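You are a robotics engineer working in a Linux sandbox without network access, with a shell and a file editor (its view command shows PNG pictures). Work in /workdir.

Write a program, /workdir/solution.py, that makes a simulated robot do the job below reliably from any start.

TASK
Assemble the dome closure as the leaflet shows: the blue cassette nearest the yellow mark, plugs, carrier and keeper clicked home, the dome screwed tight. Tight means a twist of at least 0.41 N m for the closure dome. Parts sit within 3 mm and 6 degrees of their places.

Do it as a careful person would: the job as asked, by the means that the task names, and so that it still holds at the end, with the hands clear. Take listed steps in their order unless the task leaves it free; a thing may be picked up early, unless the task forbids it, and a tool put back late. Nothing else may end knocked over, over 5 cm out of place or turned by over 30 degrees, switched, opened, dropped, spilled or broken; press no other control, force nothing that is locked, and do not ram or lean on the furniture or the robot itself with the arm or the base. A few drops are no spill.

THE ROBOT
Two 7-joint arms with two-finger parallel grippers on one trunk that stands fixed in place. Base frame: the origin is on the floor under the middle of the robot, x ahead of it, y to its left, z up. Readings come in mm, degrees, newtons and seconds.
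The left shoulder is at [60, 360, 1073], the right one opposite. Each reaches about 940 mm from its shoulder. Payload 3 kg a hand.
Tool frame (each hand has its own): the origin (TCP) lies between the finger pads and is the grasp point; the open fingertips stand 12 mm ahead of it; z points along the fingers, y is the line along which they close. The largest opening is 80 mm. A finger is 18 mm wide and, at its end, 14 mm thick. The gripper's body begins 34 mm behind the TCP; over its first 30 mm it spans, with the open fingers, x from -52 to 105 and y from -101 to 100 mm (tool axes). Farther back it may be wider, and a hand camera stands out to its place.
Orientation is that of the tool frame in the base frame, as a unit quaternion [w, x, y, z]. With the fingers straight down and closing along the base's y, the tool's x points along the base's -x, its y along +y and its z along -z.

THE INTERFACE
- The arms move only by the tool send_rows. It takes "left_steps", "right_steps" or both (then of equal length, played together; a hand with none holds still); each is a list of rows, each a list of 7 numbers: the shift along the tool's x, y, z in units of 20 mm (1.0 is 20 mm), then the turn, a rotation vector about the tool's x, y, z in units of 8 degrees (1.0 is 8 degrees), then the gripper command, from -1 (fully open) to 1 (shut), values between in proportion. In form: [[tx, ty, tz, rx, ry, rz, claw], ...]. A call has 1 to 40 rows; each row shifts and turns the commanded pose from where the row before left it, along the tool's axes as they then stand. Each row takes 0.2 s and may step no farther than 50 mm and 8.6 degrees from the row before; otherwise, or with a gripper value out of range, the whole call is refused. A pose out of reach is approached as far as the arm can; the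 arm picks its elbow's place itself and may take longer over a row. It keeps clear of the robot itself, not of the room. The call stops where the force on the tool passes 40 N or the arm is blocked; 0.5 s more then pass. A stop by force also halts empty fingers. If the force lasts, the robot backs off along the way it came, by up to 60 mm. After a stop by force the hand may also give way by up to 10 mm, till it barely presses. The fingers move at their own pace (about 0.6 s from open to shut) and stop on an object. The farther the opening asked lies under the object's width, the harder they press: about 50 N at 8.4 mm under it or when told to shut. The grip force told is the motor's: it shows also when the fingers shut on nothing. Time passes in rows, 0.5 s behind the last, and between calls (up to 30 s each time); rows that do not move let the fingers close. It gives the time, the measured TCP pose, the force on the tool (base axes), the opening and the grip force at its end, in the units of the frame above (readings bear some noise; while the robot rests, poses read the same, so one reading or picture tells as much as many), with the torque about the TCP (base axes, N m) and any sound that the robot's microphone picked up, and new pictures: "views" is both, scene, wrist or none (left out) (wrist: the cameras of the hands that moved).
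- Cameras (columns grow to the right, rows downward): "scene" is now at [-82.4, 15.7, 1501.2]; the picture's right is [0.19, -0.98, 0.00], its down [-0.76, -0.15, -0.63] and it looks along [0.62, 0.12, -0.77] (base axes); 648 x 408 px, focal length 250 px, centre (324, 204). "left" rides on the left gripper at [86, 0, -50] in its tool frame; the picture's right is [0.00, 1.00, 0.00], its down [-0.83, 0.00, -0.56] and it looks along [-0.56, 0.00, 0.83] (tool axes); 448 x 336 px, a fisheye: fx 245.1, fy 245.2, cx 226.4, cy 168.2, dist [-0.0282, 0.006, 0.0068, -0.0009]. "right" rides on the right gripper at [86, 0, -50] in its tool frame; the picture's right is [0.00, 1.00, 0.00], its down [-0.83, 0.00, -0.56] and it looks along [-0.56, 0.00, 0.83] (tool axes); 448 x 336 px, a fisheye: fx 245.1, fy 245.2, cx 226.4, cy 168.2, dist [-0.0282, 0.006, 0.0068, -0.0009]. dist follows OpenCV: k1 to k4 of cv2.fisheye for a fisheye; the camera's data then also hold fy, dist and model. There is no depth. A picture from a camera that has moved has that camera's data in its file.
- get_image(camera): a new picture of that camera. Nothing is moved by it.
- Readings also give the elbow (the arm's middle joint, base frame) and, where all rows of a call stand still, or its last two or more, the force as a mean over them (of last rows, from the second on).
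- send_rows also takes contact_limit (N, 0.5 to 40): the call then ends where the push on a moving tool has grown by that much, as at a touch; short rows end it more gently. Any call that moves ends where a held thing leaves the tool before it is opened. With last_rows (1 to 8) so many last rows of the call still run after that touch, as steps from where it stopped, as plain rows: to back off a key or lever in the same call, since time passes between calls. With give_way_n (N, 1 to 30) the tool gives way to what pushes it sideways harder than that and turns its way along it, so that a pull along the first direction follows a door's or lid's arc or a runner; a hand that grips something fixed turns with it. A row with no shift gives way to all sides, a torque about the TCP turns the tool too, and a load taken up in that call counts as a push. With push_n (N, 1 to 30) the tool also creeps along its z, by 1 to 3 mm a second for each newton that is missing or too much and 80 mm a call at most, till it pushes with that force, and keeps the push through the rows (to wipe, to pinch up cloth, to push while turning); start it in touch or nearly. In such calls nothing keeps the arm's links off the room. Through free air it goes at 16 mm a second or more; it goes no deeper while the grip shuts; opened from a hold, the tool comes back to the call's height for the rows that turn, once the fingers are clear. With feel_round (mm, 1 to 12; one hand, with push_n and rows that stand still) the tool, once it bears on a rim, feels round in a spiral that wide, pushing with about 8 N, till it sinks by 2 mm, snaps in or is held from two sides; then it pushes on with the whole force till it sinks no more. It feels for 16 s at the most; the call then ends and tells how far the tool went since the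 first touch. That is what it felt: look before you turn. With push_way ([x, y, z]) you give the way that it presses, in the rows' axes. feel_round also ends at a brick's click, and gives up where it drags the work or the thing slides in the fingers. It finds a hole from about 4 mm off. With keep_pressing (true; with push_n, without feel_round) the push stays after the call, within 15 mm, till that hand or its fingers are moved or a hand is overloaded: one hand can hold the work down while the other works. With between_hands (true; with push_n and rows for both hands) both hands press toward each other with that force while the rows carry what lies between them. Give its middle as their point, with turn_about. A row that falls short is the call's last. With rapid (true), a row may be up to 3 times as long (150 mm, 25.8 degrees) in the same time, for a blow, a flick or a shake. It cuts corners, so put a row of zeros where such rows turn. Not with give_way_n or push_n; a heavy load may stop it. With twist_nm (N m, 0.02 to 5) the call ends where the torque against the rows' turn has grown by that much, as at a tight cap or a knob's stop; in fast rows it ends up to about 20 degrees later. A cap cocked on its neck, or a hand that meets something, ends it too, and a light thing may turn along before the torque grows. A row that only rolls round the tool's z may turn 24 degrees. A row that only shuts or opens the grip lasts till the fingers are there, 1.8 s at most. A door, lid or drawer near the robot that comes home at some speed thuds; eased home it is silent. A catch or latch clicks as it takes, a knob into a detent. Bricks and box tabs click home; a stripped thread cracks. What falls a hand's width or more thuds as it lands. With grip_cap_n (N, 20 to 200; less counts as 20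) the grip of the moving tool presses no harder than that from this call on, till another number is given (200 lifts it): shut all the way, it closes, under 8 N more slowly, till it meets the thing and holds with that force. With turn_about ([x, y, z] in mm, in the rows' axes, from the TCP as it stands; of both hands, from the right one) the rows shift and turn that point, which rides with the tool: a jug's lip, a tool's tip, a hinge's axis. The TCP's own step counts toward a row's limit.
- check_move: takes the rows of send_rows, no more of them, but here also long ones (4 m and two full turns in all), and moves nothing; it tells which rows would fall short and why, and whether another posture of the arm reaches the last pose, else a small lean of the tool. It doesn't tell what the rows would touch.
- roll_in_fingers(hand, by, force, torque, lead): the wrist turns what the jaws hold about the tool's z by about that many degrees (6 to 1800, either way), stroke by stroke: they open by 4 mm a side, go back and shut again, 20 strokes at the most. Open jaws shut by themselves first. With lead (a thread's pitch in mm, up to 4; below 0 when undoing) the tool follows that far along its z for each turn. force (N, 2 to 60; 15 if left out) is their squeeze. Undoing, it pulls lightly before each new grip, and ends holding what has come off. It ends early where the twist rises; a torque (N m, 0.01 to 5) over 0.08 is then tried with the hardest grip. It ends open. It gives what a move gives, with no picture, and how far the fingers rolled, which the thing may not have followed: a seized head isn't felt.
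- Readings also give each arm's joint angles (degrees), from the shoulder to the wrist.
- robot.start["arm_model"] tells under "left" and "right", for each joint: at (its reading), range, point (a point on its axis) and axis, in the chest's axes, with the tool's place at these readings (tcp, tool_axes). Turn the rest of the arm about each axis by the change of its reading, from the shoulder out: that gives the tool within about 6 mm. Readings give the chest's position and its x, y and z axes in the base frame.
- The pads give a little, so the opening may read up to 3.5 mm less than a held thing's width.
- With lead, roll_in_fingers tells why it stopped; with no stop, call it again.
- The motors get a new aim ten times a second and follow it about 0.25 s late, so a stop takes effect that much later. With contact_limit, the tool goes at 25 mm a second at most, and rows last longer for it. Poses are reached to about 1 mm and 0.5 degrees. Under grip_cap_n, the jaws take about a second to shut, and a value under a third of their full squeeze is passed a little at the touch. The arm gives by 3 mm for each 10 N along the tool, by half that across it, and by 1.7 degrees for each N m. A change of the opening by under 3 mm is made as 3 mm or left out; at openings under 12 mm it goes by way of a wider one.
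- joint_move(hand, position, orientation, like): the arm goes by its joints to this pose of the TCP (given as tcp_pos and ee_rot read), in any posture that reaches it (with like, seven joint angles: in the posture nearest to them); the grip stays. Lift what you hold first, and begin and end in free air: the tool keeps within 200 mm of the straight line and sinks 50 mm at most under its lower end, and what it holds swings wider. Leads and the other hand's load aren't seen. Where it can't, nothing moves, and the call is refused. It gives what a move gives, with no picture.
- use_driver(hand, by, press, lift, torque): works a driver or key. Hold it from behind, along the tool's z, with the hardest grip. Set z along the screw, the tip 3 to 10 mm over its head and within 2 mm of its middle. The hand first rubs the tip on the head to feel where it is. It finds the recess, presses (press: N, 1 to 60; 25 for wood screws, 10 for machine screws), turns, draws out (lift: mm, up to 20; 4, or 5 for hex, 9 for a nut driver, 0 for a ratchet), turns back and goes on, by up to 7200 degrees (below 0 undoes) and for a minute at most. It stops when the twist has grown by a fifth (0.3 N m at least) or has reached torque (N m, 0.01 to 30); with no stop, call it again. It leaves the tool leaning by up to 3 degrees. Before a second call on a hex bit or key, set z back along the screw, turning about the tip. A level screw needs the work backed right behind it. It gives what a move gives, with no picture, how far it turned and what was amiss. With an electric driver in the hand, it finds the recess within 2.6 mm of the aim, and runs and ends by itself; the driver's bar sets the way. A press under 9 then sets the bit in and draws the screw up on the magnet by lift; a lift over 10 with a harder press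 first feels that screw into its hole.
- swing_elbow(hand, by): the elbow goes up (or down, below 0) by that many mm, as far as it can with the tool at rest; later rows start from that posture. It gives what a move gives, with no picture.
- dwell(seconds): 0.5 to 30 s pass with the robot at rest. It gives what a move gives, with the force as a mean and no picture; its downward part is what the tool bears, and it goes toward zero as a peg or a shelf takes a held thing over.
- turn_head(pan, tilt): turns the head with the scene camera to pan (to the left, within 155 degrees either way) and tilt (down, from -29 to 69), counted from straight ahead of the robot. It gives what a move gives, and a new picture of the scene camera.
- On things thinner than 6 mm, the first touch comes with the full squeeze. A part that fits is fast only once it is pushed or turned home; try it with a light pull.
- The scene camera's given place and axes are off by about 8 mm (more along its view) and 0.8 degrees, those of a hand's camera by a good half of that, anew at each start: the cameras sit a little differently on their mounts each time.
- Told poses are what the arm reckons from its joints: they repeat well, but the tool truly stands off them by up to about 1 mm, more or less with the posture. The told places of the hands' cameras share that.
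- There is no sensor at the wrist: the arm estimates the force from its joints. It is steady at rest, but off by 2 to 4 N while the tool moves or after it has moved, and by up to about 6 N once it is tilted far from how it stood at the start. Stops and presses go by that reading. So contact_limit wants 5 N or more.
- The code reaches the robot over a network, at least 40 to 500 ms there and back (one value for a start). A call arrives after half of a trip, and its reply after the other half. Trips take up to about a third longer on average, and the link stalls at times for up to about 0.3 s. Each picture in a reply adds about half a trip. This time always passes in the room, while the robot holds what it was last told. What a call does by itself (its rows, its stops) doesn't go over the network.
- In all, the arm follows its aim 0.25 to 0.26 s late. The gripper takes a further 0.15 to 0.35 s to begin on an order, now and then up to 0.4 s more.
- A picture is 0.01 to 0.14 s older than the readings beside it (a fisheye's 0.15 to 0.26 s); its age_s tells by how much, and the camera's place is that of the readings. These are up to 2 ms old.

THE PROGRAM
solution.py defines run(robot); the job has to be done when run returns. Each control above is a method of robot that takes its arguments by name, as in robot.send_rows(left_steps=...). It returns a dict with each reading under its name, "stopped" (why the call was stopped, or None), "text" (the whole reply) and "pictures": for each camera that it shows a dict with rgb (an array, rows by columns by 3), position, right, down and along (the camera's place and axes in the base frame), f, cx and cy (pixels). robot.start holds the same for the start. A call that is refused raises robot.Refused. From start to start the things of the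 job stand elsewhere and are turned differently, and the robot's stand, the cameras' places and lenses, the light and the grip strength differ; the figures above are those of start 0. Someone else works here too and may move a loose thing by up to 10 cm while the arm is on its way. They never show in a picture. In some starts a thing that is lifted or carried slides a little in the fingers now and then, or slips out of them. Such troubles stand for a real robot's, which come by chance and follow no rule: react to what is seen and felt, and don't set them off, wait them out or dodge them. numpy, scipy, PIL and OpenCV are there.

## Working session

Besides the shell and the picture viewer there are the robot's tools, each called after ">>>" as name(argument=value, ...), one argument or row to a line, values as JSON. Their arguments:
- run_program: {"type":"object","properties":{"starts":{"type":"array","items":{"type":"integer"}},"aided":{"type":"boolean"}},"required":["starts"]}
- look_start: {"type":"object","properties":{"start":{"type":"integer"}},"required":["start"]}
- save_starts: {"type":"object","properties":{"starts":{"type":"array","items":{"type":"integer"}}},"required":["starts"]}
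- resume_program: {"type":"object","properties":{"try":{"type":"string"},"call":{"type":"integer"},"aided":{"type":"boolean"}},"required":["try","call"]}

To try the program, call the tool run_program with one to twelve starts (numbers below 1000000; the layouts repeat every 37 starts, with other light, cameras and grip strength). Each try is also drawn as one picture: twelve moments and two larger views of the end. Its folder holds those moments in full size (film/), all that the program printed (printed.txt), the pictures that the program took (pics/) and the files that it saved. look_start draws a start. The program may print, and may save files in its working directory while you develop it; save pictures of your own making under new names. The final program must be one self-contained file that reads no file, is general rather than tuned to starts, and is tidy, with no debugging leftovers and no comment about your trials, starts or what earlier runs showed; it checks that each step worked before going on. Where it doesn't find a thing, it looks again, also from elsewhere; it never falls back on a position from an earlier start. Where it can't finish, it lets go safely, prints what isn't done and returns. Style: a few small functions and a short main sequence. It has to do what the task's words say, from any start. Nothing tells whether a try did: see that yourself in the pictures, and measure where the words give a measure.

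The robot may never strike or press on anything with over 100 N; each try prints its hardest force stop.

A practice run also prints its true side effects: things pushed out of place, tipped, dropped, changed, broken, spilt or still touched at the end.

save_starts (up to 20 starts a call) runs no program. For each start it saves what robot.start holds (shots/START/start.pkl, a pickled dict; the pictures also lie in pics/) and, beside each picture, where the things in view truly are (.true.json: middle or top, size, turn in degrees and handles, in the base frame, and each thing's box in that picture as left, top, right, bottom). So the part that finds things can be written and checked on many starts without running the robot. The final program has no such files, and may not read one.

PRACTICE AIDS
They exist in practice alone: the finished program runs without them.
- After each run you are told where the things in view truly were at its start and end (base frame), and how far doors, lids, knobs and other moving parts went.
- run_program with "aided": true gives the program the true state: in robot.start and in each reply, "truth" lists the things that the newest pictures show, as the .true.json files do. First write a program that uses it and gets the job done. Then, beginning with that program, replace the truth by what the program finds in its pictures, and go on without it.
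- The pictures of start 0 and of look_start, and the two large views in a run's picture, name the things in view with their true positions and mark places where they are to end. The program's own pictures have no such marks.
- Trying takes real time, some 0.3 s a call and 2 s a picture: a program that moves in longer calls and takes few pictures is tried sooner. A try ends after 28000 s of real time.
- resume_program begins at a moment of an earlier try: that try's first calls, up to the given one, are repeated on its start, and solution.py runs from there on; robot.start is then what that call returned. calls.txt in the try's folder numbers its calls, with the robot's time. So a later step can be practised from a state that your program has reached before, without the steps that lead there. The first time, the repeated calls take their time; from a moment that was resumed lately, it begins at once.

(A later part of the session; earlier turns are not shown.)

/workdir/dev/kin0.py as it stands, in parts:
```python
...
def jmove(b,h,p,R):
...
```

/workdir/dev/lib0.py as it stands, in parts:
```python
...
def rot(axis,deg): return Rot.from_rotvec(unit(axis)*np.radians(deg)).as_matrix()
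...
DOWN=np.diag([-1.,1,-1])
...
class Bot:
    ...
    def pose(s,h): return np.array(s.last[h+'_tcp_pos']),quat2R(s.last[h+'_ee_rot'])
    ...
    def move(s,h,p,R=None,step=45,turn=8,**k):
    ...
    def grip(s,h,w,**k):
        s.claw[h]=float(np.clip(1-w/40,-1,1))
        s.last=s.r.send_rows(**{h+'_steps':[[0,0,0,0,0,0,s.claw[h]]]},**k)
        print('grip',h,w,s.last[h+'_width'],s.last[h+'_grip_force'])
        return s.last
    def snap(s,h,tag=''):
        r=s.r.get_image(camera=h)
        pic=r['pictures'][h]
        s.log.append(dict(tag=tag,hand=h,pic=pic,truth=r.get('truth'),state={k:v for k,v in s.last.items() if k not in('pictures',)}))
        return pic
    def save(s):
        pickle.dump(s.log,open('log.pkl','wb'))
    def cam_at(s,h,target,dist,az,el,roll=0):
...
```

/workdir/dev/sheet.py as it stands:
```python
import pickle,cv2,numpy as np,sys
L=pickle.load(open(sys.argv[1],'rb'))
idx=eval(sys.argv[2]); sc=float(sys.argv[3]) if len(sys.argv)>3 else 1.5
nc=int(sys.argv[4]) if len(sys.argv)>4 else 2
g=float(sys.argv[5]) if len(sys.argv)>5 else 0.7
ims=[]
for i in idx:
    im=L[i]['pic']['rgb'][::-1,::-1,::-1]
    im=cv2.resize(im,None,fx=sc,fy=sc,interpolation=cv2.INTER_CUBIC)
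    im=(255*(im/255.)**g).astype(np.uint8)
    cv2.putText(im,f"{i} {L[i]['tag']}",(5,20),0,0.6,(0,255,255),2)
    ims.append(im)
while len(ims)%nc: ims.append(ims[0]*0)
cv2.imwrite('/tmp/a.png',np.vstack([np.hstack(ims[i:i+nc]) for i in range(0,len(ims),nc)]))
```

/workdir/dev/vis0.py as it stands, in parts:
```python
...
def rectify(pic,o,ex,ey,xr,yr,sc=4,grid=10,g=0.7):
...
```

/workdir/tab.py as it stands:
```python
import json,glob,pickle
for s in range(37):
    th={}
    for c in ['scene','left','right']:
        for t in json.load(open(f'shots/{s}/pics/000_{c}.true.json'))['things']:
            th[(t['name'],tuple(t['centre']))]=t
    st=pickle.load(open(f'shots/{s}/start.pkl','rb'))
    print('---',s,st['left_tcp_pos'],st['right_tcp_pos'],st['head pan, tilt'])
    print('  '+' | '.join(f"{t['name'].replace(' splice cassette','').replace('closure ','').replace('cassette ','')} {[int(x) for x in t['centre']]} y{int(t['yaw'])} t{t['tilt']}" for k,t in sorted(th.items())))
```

View /tmp/a.png

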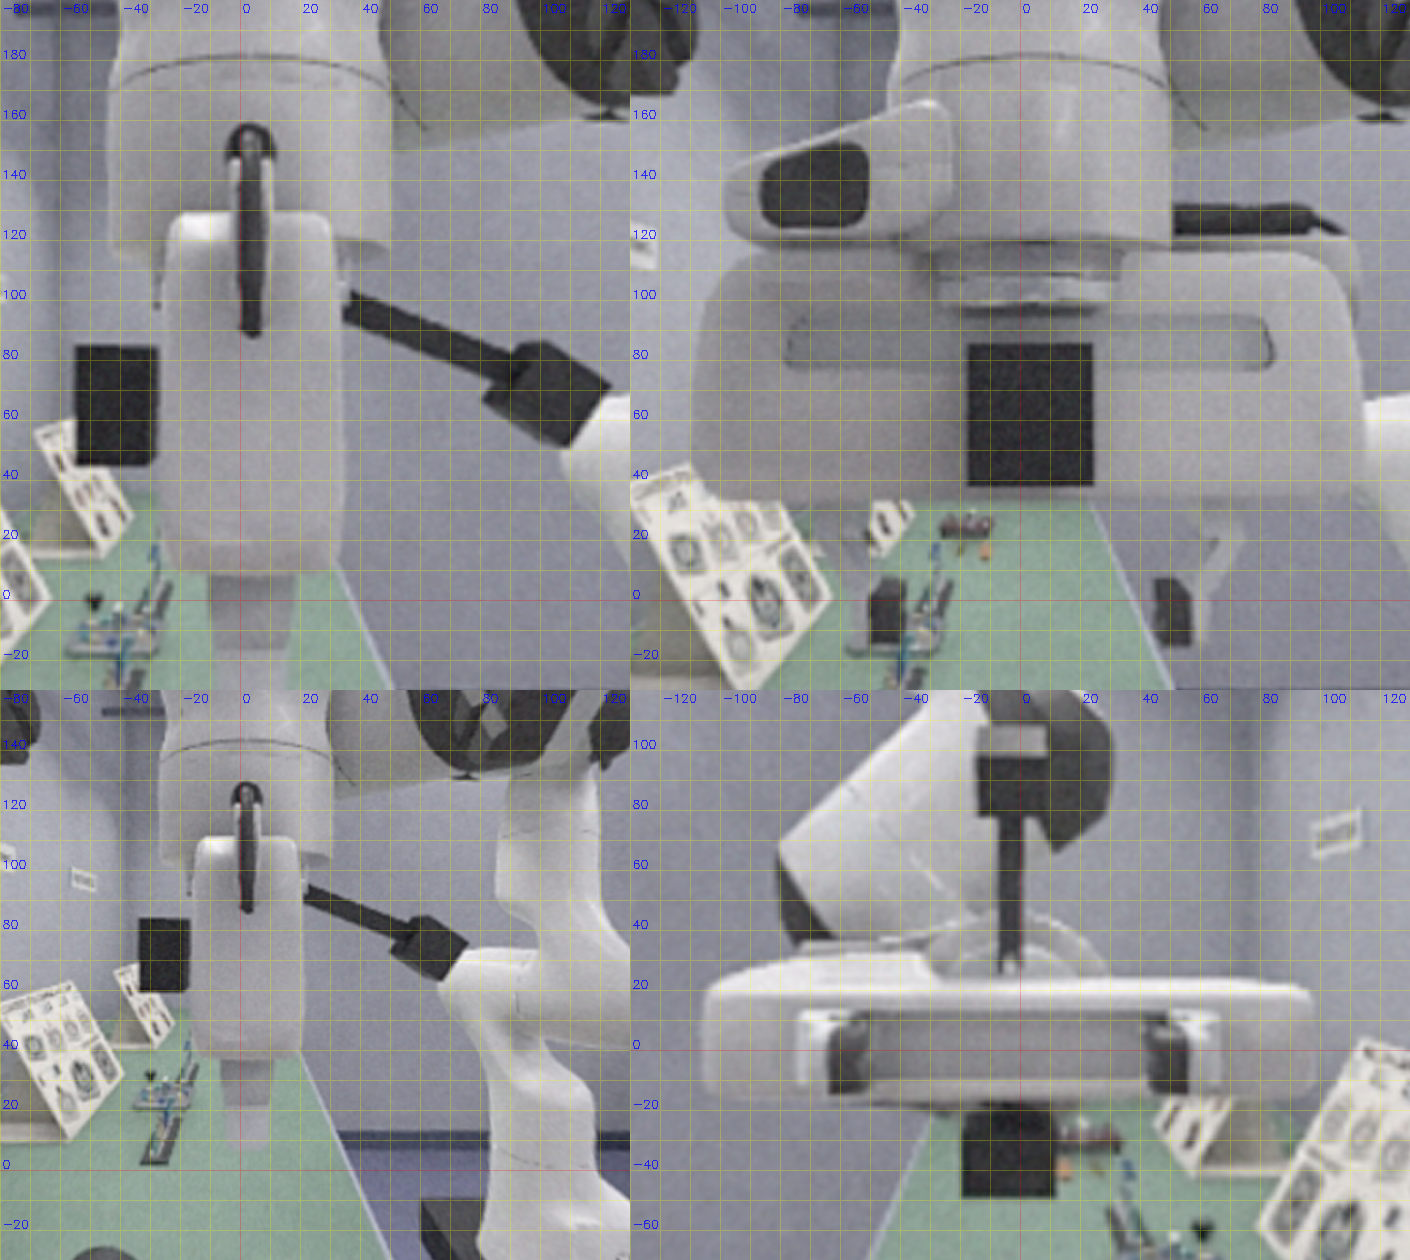

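```bash
cd /workdir/dev; python3 - <<'E'
from vis0 import *
L=pickle.load(open('../runs/006_start16/log.pkl','rb'))
ims=[]
for i in [7,9,11,13,15]:
    im=L[i]['pic']['rgb'][215:336,20:430,::-1]
    ims.append((255*(cv2.resize(im,None,fx=2.6,fy=2.6,interpolation=cv2.INTER_CUBIC)/255.)**0.6).astype(np.uint8))
cv2.imwrite('/tmp/a.png',np.vstack(ims))
L=pickle.load(open('../runs/005_start16/log.pkl','rb'))
c=np.array([542,72,0.]); R=rot([0,0,1],-171)
a=[rectify(L[i]['pic'],c+[0,0,z],R[:,0],R[:,1],(-100,100),(-60,60),4,g=0.5) for i,z in [(6,792),(11,792),(6,764),(11,764),(10,792),(10,764)]]
cv2.imwrite('/tmp/b.png',np.vstack([np.hstack(a[:2]),np.hstack(a[2:4]),np.hstack(a[4:])]))
E
```

```text
(no output)
```

View /tmp/a.png

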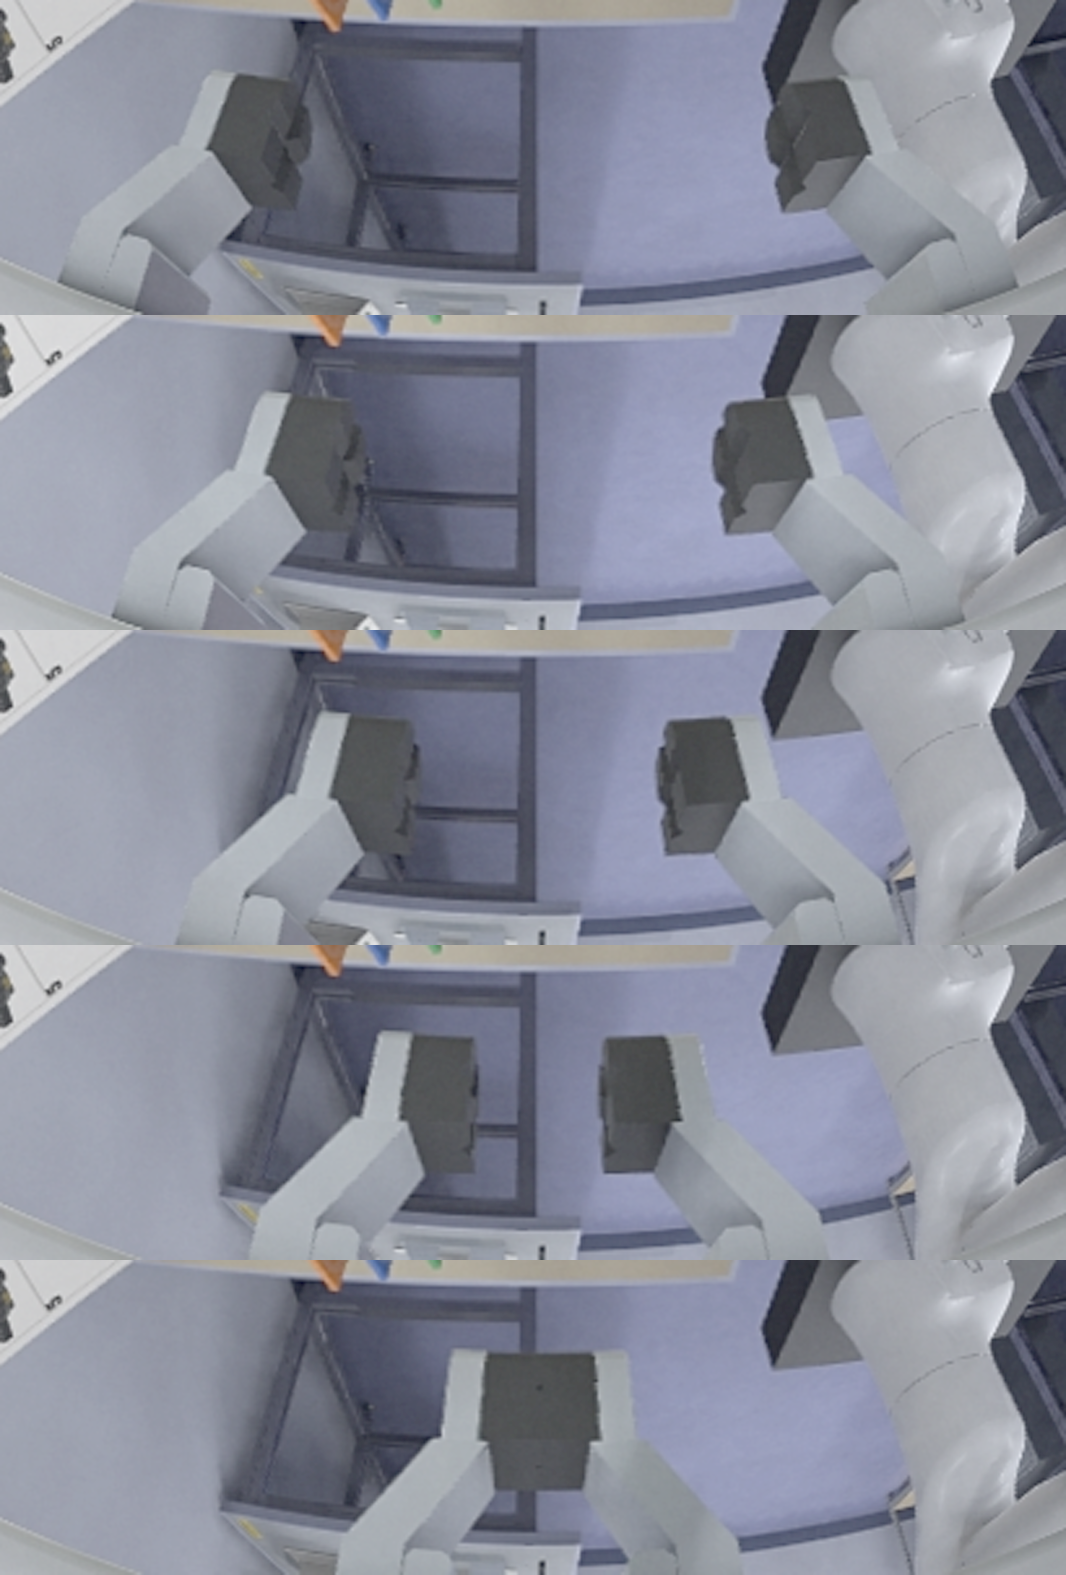

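View /tmp/b.png

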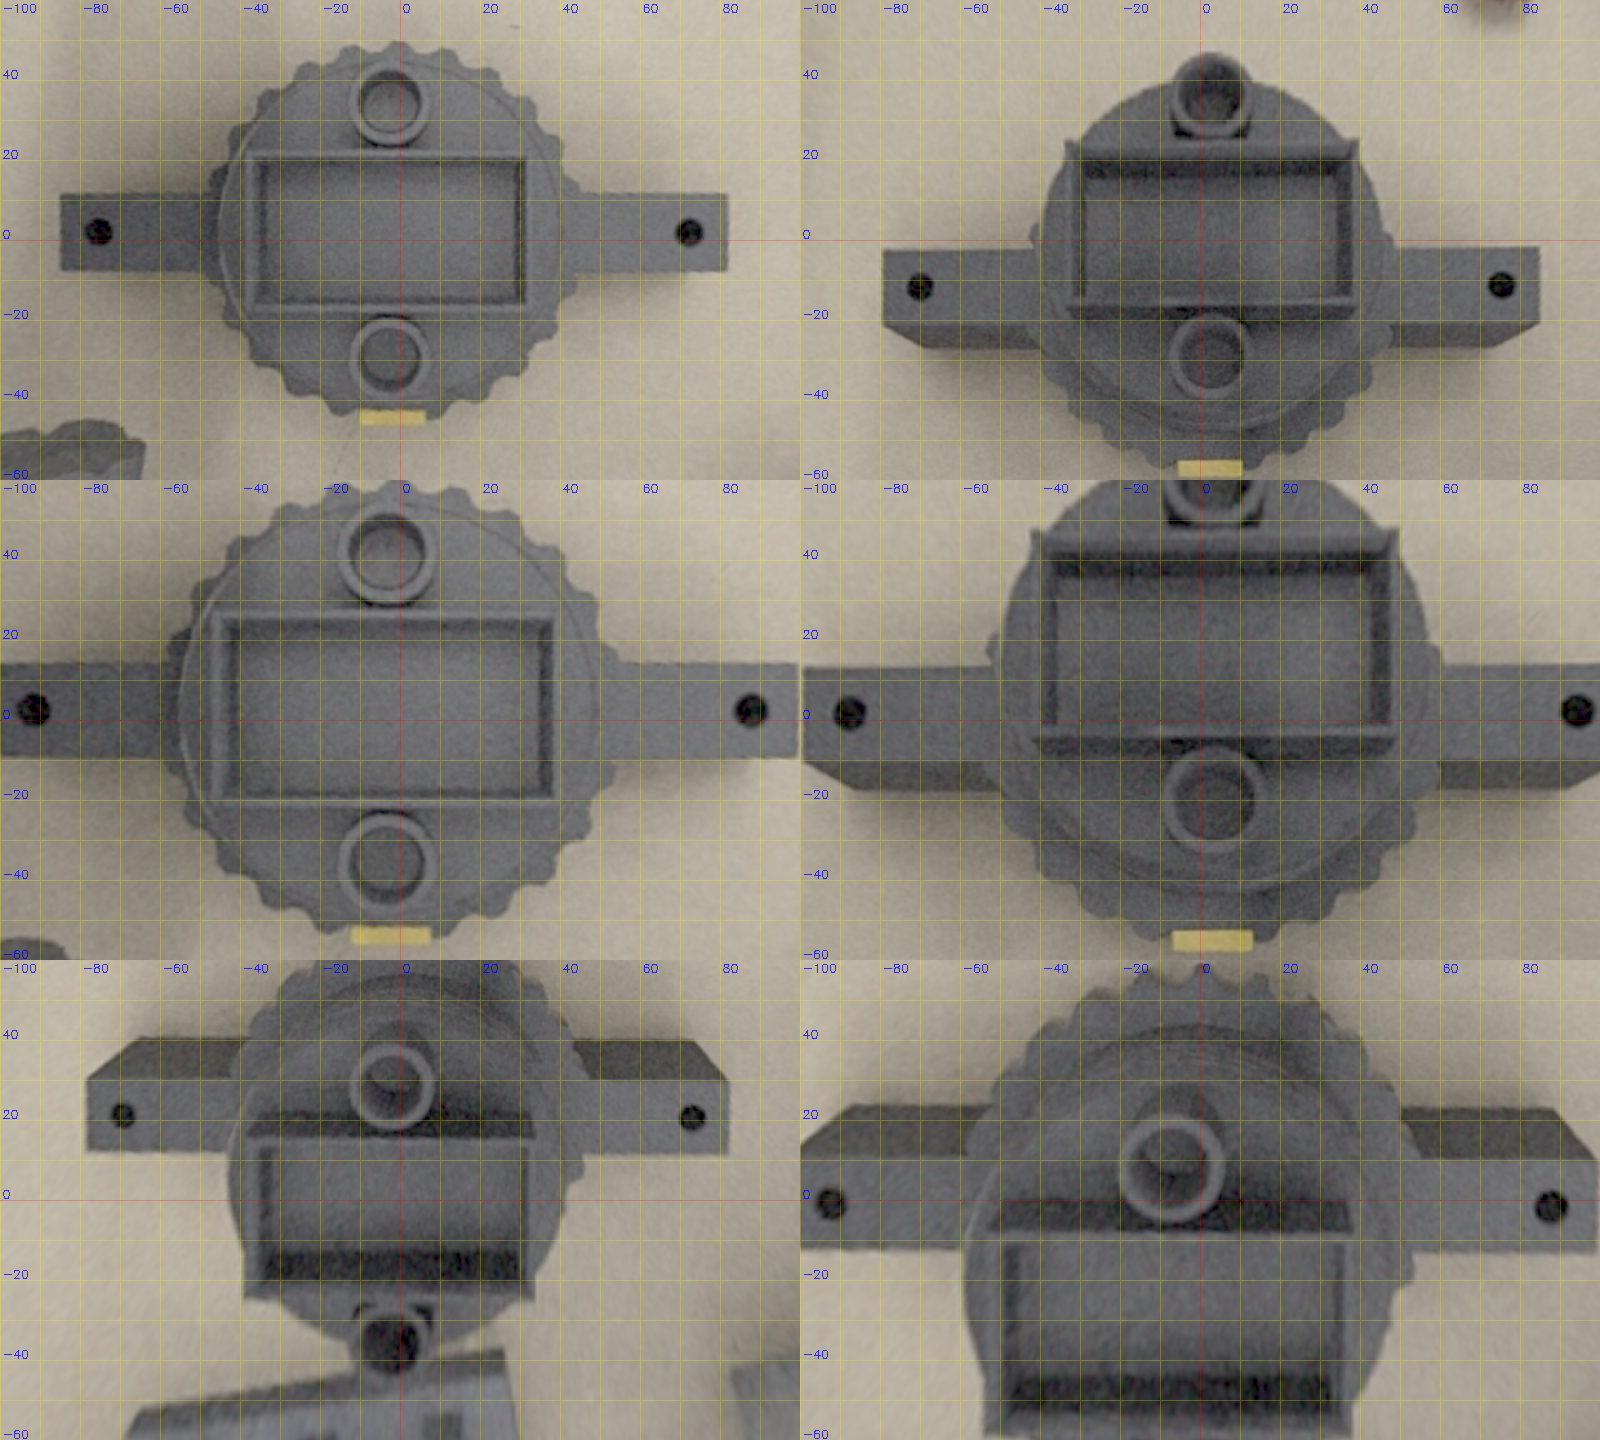

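```bash
cd /workdir/dev
cat > e4.py <<'E'
def run(robot):
    b=Bot(robot)
    T={}
    for t in robot.start['truth']: T.setdefault(t['name'],[]).append(t)
    def c(n,i=0): return np.array(T[n][i]['centre'])
    def look(h,t,d,az,el,tag):
        p,R=b.cam_at(h,t,d,az,el)
        p0,_=b.pose(h)
        if p0[2]<930: b.move(h,[p0[0],p0[1],940])
        if not jmove(b,h,np.array([p[0],p[1],max(p[2],940)]),R): return
        if p[2]<940: b.move(h,p,R)
        b.last=robot.dwell(seconds=0.5)
        b.snap(h,tag)
    def park(h):
        p0,_=b.pose(h)
        if p0[2]<1000: b.move(h,[p0[0],p0[1],1000])
        jmove(b,h,np.array([330,400 if h=='left' else -400,1150]),DOWN)
    park('right')
    for h in ['left','right']:
        jmove(b,h,np.array([430,100 if h=='left' else -80,950]),DOWN)
        for w in [80,50,20,0]:
            b.grip(h,w); b.last=robot.dwell(seconds=0.5); b.snap(h,'fing')
        b.grip(h,80)
        B=c('closure base')+[0,0,15]
        for az,el,d in [(180,90,150),(180,55,160),(90,55,160),(270,55,160),(135,35,170),(225,35,170),(100,80,150),(260,80,150),(10,62,170)]:
            look(h,B,d,az,el,'base')
        if h=='left':
            for az,el,d in [(200,90,150),(200,50,160),(110,55,150),(290,55,150),(155,40,160)]:
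                look(h,c('slotted stand')+[0,0,45],d,az,el,'stand')
            for az,el,d in [(180,90,130),(205,45,140),(115,55,130),(295,55,130)]:
                look(h,c('cassette carrier'),d,az,el,'carrier')
        else:
            for az,el,d in [(180,80,130),(230,50,130),(140,50,130)]:
                look(h,c('cassette keeper'),d,az,el,'keeper')
            for az,el,d in [(180,80,130),(270,60,120),(100,60,120)]:
                look(h,c('port plug',1),d,az,el,'plug')
            for az,el,d in [(180,90,140),(180,55,150),(100,55,150)]:
                look(h,c('sealing ring'),d,az,el,'ring')
            for az,el,d in [(180,90,210),(176,50,210),(266,35,220),(86,35,220),(130,55,200)]:
                look(h,c('closure dome'),d,az,el,'dome')
        park(h)
    b.save()
E
cat lib0.py kin0.py e4.py > ../solution.py
```

```text
(no output)
```

>>> run_program(
  starts=[4,32],
  aided=true,
)

```text
start 4: the program ran to its end; ended at 316 s after 237 calls; force stops 2, the hardest at 40 N; side effects: none; picture: runs/007_start4/film.png
truly, at the start (base frame, mm): closure base middle [500.0, -16.0, 766.0], turned -106.0 degrees; blue splice cassette middle [490.0, 218.0, 788.0], turned -91.0 degrees; orange splice cassette middle [532.0, 217.0, 788.0], turned -91.0 degrees; green splice cassette middle [448.0, 219.0, 788.0], turned -91.0 degrees; sealing ring middle [372.0, -237.0, 744.0], turned -18.0 degrees; port plug middle [626.0, 86.0, 748.0], turned -126.0 degrees; port plug middle [288.0, -18.0, 748.0], turned -92.0 degrees; cassette carrier middle [304.0, -91.0, 755.0], turned 12.0 degrees; cassette keeper middle [361.0, 191.0, 747.0], turned 127.0 degrees; closure dome middle [546.0, -227.0, 787.0], turned 96.0 degrees; slotted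 stand middle [490.0, 218.0, 753.0], turned -91.0 degrees; leaflet middle [799.0, -80.0, 873.0], turned -91.0 degrees
truly, at the end (base frame, mm): closure base middle [500.0, -16.0, 766.0], turned -106.0 degrees; blue splice cassette middle [490.0, 218.0, 788.0], turned -91.0 degrees; orange splice cassette middle [532.0, 217.0, 788.0], turned -91.0 degrees; green splice cassette middle [448.0, 219.0, 788.0], turned -91.0 degrees; sealing ring middle [372.0, -237.0, 744.0], turned -18.0 degrees; port plug middle [626.0, 86.0, 748.0], turned -126.0 degrees; port plug middle [288.0, -18.0, 748.0], turned -92.0 degrees; cassette carrier middle [304.0, -91.0, 755.0], turned 12.0 degrees; cassette keeper middle [361.0, 191.0, 747.0], turned 127.0 degrees; closure dome middle [546.0, -228.0, 786.0], turned 96.0 degrees
 -0.4, 2.6] J [7.4, 1.8, 12.7, 166.8, -7.9, 12.1, 107.5] None
move right [ 371.2 -238.1  940. ] err [ 0.1 -0.2 -0.1] 0.0 F [0.4, -0.2, -1.2] J [10.8, -25.3, 12.6, 165.8, 6.6, 39.5, 96.8] None
jm right [ 589. -227.  940.] e 0.0 like [ 7. 29.  6. 96.  4. 89. 11.] got [ 6. 29.  6. 96.  4. 88. 11.] err [-0.3  0.2 -0.4] fk [-0.  -0.2 -0.7] t 283.3 None
move right [ 589.2 -227.   907.4] err [ 0.1 -0.4  0.7] 0.4 F [-0.3, -1.8, 0.0] J [6.4, 31.2, 6.3, 97.2, 3.6, 85.2, 11.4] None
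move right [ 589.2 -227.2  940. ] err [ 0.  -0.1 -0.2] 0.0 F [0.4, -0.8, -0.1] J [6.3, 28.5, 6.4, 96.5, 3.8, 88.6, 11.6] None
jm right [ 502. -224.  940.] e 0.0 like [ 12.  -4.   6. 147.  -3.  32.  24.] got [ 10.  -5.   7. 148.  -3.  31.  24.] err [-0.4 -0.1 -0.2] fk [-0.2 -0.2 -0.2] t 288.3 None
move right [ 501.8 -223.9  906.9] err [ 0.3 -0.1  0.8] 0.2 F [0.5, 0.7, 2.4] J [10.2, 0.2, 7.1, 147.9, -4.5, 26.6, 25.3] None
move right [ 501.6 -224.   940. ] err [-0.1  0.6 -0.2] 0.0 F [-0.3, -0.1, -1.1] J [10.4, -4.4, 7.2, 147.3, -2.8, 31.9, 23.9] None
jm right [ 540. -309.  940.] e 0.0 like [   1.    1.    0.  140.   32.   42. -109.] got [   6.    1.   -4.  140.   32.   42. -109.] err [-0.6  0.1  0.1] fk [-0.2 -0.7 -0.5] t 295.0 None
move right [ 540.3 -308.8  897.1] err [ 0.4 -0.2 -0.6] 0.4 F [0.9, 1.0, 0.1] J [5.9, 6.5, -3.6, 139.9, 36.4, 37.3, -114.0] None
move right [ 540.5 -308.8  940. ] err [ 0.  -0.7 -0.1] 0.1 F [0.5, 0.2, -0.8] J [5.7, 0.8, -4.3, 139.6, 31.6, 42.4, -109.0] None
jm right [ 552. -145.  940.] e 0.0 like [-89. -32. 113. 120.  13.  58. 111.] got [-88. -32. 113. 120.  13.  58. 111.] err [-0.  -0.4 -0.6] fk [ 0.  -0.1 -0.1] t 303.8 None
move right [ 551.7 -145.2  897.1] err [0.4 0.3 0.5] 0.1 F [0.9, -1.4, 3.2] J [-88.9, -40.4, 113.9, 120.6, 22.9, 55.1, 105.9] None
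move right [ 552. -145.  940.] err [-0.6  0.6  0.2] 0.1 F [-1.4, -1.0, 0.5] J [-83.4, -40.1, 106.3, 119.7, 23.1, 60.4, 104.1] None
jm right [ 528. -206.  940.] e 0.0 like [ 12.   2.   7. 138.  -2.  40.  70.] got [  4.   2.  15. 138.  -2.  40.  70.] err [ 0.4  0.3 -0.3] fk [-0.8 -0.2 -0.3] t 310.3 None
move right [ 528.  -205.6  902.2] err [-0.2  0.3  1.1] 0.4 F [0.8, 0.8, 0.1] J [3.8, 6.5, 14.4, 138.9, -4.9, 34.6, 72.3] None
move right [ 527.6 -205.7 1000. ] err [ 0.3 -0.5 -0.3] 0.0 F [0.4, -0.8, 0.4] J [3.8, -4.4, 14.7, 135.0, 0.0, 49.0, 68.5] None
jm right [ 330 -400 1150] e 0.0 like [ -8. -54.  -0. 151.  -0.  82.  -8.] got [ -8. -54.  -0. 151.  -0.  82.  -8.] err [-0.1 -0.2 -0.2] fk [-0.2  0.1  0. ] t 316.1 None

start 32: the program ran to its end; ended at 312 s after 236 calls; force stops 0; side effects: none; picture: runs/007_start32/film.png
truly, at the start (base frame, mm): closure base middle [469.0, 46.0, 766.0], turned 14.0 degrees; blue splice cassette middle [563.0, 210.0, 788.0], turned -100.0 degrees; orange splice cassette middle [604.0, 203.0, 788.0], turned -100.0 degrees; green splice cassette middle [521.0, 217.0, 788.0], turned -100.0 degrees; sealing ring middle [459.0, -115.0, 744.0], turned -149.0 degrees; port plug middle [318.0, 23.0, 748.0], turned 6.0 degrees; port plug middle [354.0, -247.0, 748.0], turned 63.0 degrees; cassette carrier middle [347.0, 251.0, 755.0], turned -88.0 degrees; cassette keeper middle [321.0, -110.0, 747.0], turned 113.0 degrees; closure dome middle [643.0, -272.0, 787.0], turned -123.0 degrees; leaflet middle [779.0, 93.0, 873.0], turned -99.0 degrees; slotted stand middle [563.0, 210.0, 753.0], turned -100.0 degrees
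truly, at the end (base frame, mm): closure base middle [469.0, 46.0, 766.0], turned 14.0 degrees; blue splice cassette middle [563.0, 210.0, 788.0], turned -100.0 degrees; orange splice cassette middle [604.0, 203.0, 788.0], turned -100.0 degrees; green splice cassette middle [521.0, 217.0, 788.0], turned -100.0 degrees; sealing ring middle [459.0, -115.0, 744.0], turned -149.0 degrees; port plug middle [318.0, 23.0, 748.0], turned 6.0 degrees; port plug middle [354.0, -247.0, 748.0], turned 63.0 degrees; cassette carrier middle [347.0, 251.0, 755.0], turned -88.0 degrees; cassette keeper middle [298.0, -160.0, 747.0], turned 108.0 degrees; closure dome middle [643.0, -272.0, 787.0], turned -123.0 degrees
J [20.1, 16.1, 10.1, 142.9, -9.2, 21.9, 118.8] None
move right [ 459.2 -115.5  940. ] err [-0.1  0.1  0.5] 0.2 F [-0.8, -0.8, -1.5] J [18.5, -1.8, 13.1, 142.2, -0.3, 39.8, 112.2] None
jm right [ 686. -272.  940.] e 0.0 like [  3.  47.   5.  65.   1. 102.   8.] got [  3.  47.   6.  65.   0. 102.   8.] err [-0.1 -0.3  0.6] fk [-0.1 -0.1  0.2] t 280.0 None
move right [ 686.2 -272.   907.4] err [-0.2 -0.3 -1.1] 0.2 F [0.9, -0.4, -1.1] J [2.7, 49.1, 6.1, 66.6, 0.0, 98.4, 8.3] None
move right [ 685.9 -272.2  940. ] err [0.  0.7 0.1] 0.0 F [0.3, -0.5, 0.0] J [2.8, 47.1, 6.2, 65.2, 0.2, 101.8, 8.5] None
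jm right [ 599. -269.  940.] e 0.0 like [ 10.   8.  -0. 131.  -2.  35.  16.] got [  7.   8.   3. 132.  -3.  35.  16.] err [-0.5  0.1  0.5] fk [-0.2 -0.2 -0.1] t 285.5 None
move right [ 598.8 -268.9  906.9] err [ 0.4  0.5 -0.3] 0.2 F [-0.5, -1.0, -0.2] J [7.2, 11.9, 2.5, 132.0, -4.0, 30.4, 17.1] None
move right [ 599.  -268.9  940. ] err [-0.2 -0.4  0. ] 0.0 F [-1.1, -0.8, 0.0] J [7.1, 7.9, 2.8, 131.4, -3.3, 35.1, 16.5] None
jm right [ 637. -354.  940.] e 0.0 like [  -3.   15.   -1.  120.   29.   49. -110.] got [  -3.   15.   -1.  120.   29.   49. -110.] err [ 0.4 -0.2 -0.1] fk [-0.2  0.5 -0.2] t 291.9 None
move right [ 637.3 -353.8  897.1] err [-0.5  0.1  0.4] 0.2 F [0.1, -0.7, -1.1] J [-3.7, 19.5, 0.2, 120.4, 30.8, 44.2, -112.7] None
move right [ 636.7 -353.5  940. ] err [-0.2  0.1 -0.5] 0.1 F [0.5, -0.9, 2.0] J [-3.6, 15.0, -0.4, 120.0, 28.4, 48.6, -109.6] None
jm right [ 649. -190.  940.] e 0.0 like [ 81.  61. -77. 103.  41.  71.  87.] got [ 81.  59. -76. 103.  39.  69.  89.] err [-0.3  0.3  0.2] fk [ 0.1 -0.1 -0.2] t 300.0 None
move right [ 648.7 -190.2  897.1] err [-0.1 -0.8  0.3] 0.3 F [0.1, 0.2, 1.2] J [79.3, 61.0, -71.6, 103.6, 41.1, 65.4, 88.8] None
move right [ 648.9 -190.9  940. ] err [ 0.4  0.8 -0.4] 0.3 F [-0.5, -0.6, -0.2] J [80.8, 58.8, -75.4, 102.7, 39.0, 69.2, 88.8] None
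jm right [ 625. -251.  940.] e 0.0 like [  7.  14.   4. 121.  -2.  45.  63.] got [  8.  14.   4. 121.  -2.  45.  63.] err [ 0.2 -0.1  0.6] fk [-0.3  0.2  0. ] t 305.9 None
move right [ 625.  -250.6  902.2] err [0.2 0.6 0. ] 0.1 F [0.4, -0.2, 0.2] J [7.9, 17.9, 3.3, 121.9, -2.9, 39.8, 63.2] None
move right [ 624.8 -250.4 1000. ] err [-0.1 -0.3  0.8] 0.1 F [0.3, -1.1, 0.1] J [7.8, 8.7, 3.5, 118.3, -1.7, 52.6, 62.2] None
jm right [ 330 -400 1150] e 0.0 like [ -8. -54.  -0. 151.  -0.  82.  -8.] got [ -7. -54.  -0. 151.  -1.  82.  -8.] err [-0.4  0.2  0.4] fk [0.3 0.4 0.1] t 311.6 None
```

```bash
cd /workdir; grep -v "None$" runs/007_start4/printed.txt | grep -v ^grip | cut -c1-420; python3 - <<'E'
import pickle
for s in (4,32):
    L=pickle.load(open(f'runs/007_start{s}/log.pkl','rb'))
    print(' '.join(f"{i}:{l['tag']}{l['hand'][0]}" for i,l in enumerate(L)))
for l in L:
    k=[t['centre'] for t in l['truth'] if 'keeper' in t['name']]
    if k: print(l['state']['t'],l['tag'],k[0][:2],end='; ')
E
python3 dev/sheet.py runs/007_start4/log.pkl "[8,9,13,14,15,17]" 1.6 2 0.6
```

```text
move right [396.5 191.  794.2] err [-0.1 -0.3  8. ] 0.2 F [1.4, -2.2, 4.2] J [32.5, 49.1, 25.9, 90.7, -0.2, 58.4, 52.8] stopped in row 4 (right hand): the force on the tool passed its limit at 40 N (the readings are from after the stop); the commanded pose is now the measured one
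move right [ 415.2 -237.   794.4] err [-1.  -0.2  8. ] 0.6 F [-0.7, 0.6, 2.4] J [2.4, 20.5, 12.7, 136.6, 4.7, 56.9, 11.9] stopped in row 4 (right hand): the force on the tool passed its limit at 40 N (the readings are from after the stop); the commanded pose is now the measured one
0:fingl 1:fingl 2:fingl 3:fingl 4:basel 5:basel 6:basel 7:basel 8:basel 9:basel 10:basel 11:basel 12:basel 13:standl 14:standl 15:standl 16:standl 17:standl 18:carrierl 19:carrierl 20:carrierl 21:carrierl 22:fingr 23:fingr 24:fingr 25:fingr 26:baser 27:baser 28:baser 29:baser 30:baser 31:baser 32:baser 33:baser 34:baser 35:keeperr 36:keeperr 37:keeperr 38:plugr 39:plugr 40:plugr 41:ringr 42:ringr 43:ringr 44:domer 45:domer 46:domer 47:domer 48:domer
0:fingl 1:fingl 2:fingl 3:fingl 4:basel 5:basel 6:basel 7:basel 8:basel 9:basel 10:basel 11:basel 12:basel 13:standl 14:standl 15:standl 16:standl 17:standl 18:carrierl 19:carrierl 20:carrierl 21:carrierl 22:fingr 23:fingr 24:fingr 25:fingr 26:baser 27:baser 28:baser 29:baser 30:baser 31:baser 32:baser 33:baser 34:baser 35:keeperr 36:keeperr 37:keeperr 38:plugr 39:plugr 40:plugr 41:ringr 42:ringr 43:ringr 44:domer 45:domer 46:domer 47:domer 48:domer
5.8 fing [321.0, -110.0]; 8.1 fing [321.0, -110.0]; 10.6 fing [321.0, -110.0]; 12.7 fing [321.0, -110.0]; 18.5 base [321.0, -110.0]; 23.5 base [321.0, -110.0]; 29.6 base [321.0, -110.0]; 37.0 base [321.0, -110.0]; 45.0 base [321.0, -110.0]; 53.6 base [321.0, -110.0]; 60.9 base [321.0, -110.0]; 67.6 base [321.0, -110.0]; 76.4 base [321.0, -110.0]; 83.7 stand [321.0, -110.0]; 88.8 stand [321.0, -110.0]; 94.9 stand [321.0, -110.0]; 102.3 stand [321.0, -110.0]; 110.5 stand [321.0, -110.0]; 116.3 carrier [321.0, -110.0]; 122.9 carrier [321.0, -110.0]; 129.7 carrier [321.0, -110.0]; 138.9 carrier [321.0, -110.0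]; 149.1 fing [321.0, -110.0]; 151.4 fing [321.0, -110.0]; 153.7 fing [321.0, -110.0]; 156.1 fing [321.0, -110.0]; 162.4 base [321.0, -110.0]; 167.4 base [321.0, -110.0]; 174.6 base [321.0, -110.0]; 182.1 base [321.0, -110.0]; 189.2 base [321.0, -110.0]; 196.2 base [321.0, -110.0]; 202.5 base [321.0, -110.0]; 209.6 base [321.0, -110.0]; 216.3 base [321.0, -110.0]; 224.5 keeper [298.0, -160.0]; 229.9 keeper [298.0, -160.0]; 236.3 keeper [298.0, -160.0]; 242.5 plug [298.0, -160.0]; 248.9 plug [298.0, -160.0]; 257.2 plug [298.0, -160.0]; 263.8 ring [298.0, -160.0]; 269.3 ring [298.0, -160.0]; 275.5 ring [298.0, -160.0]; 281.9 dome [298.0, -160.0]; 287.3 dome [298.0, -160.0]; 293.7 dome [298.0, -160.0]; 302.0 dome [298.0, -160.0]; 307.8 dome [298.0, -160.0]; 
```

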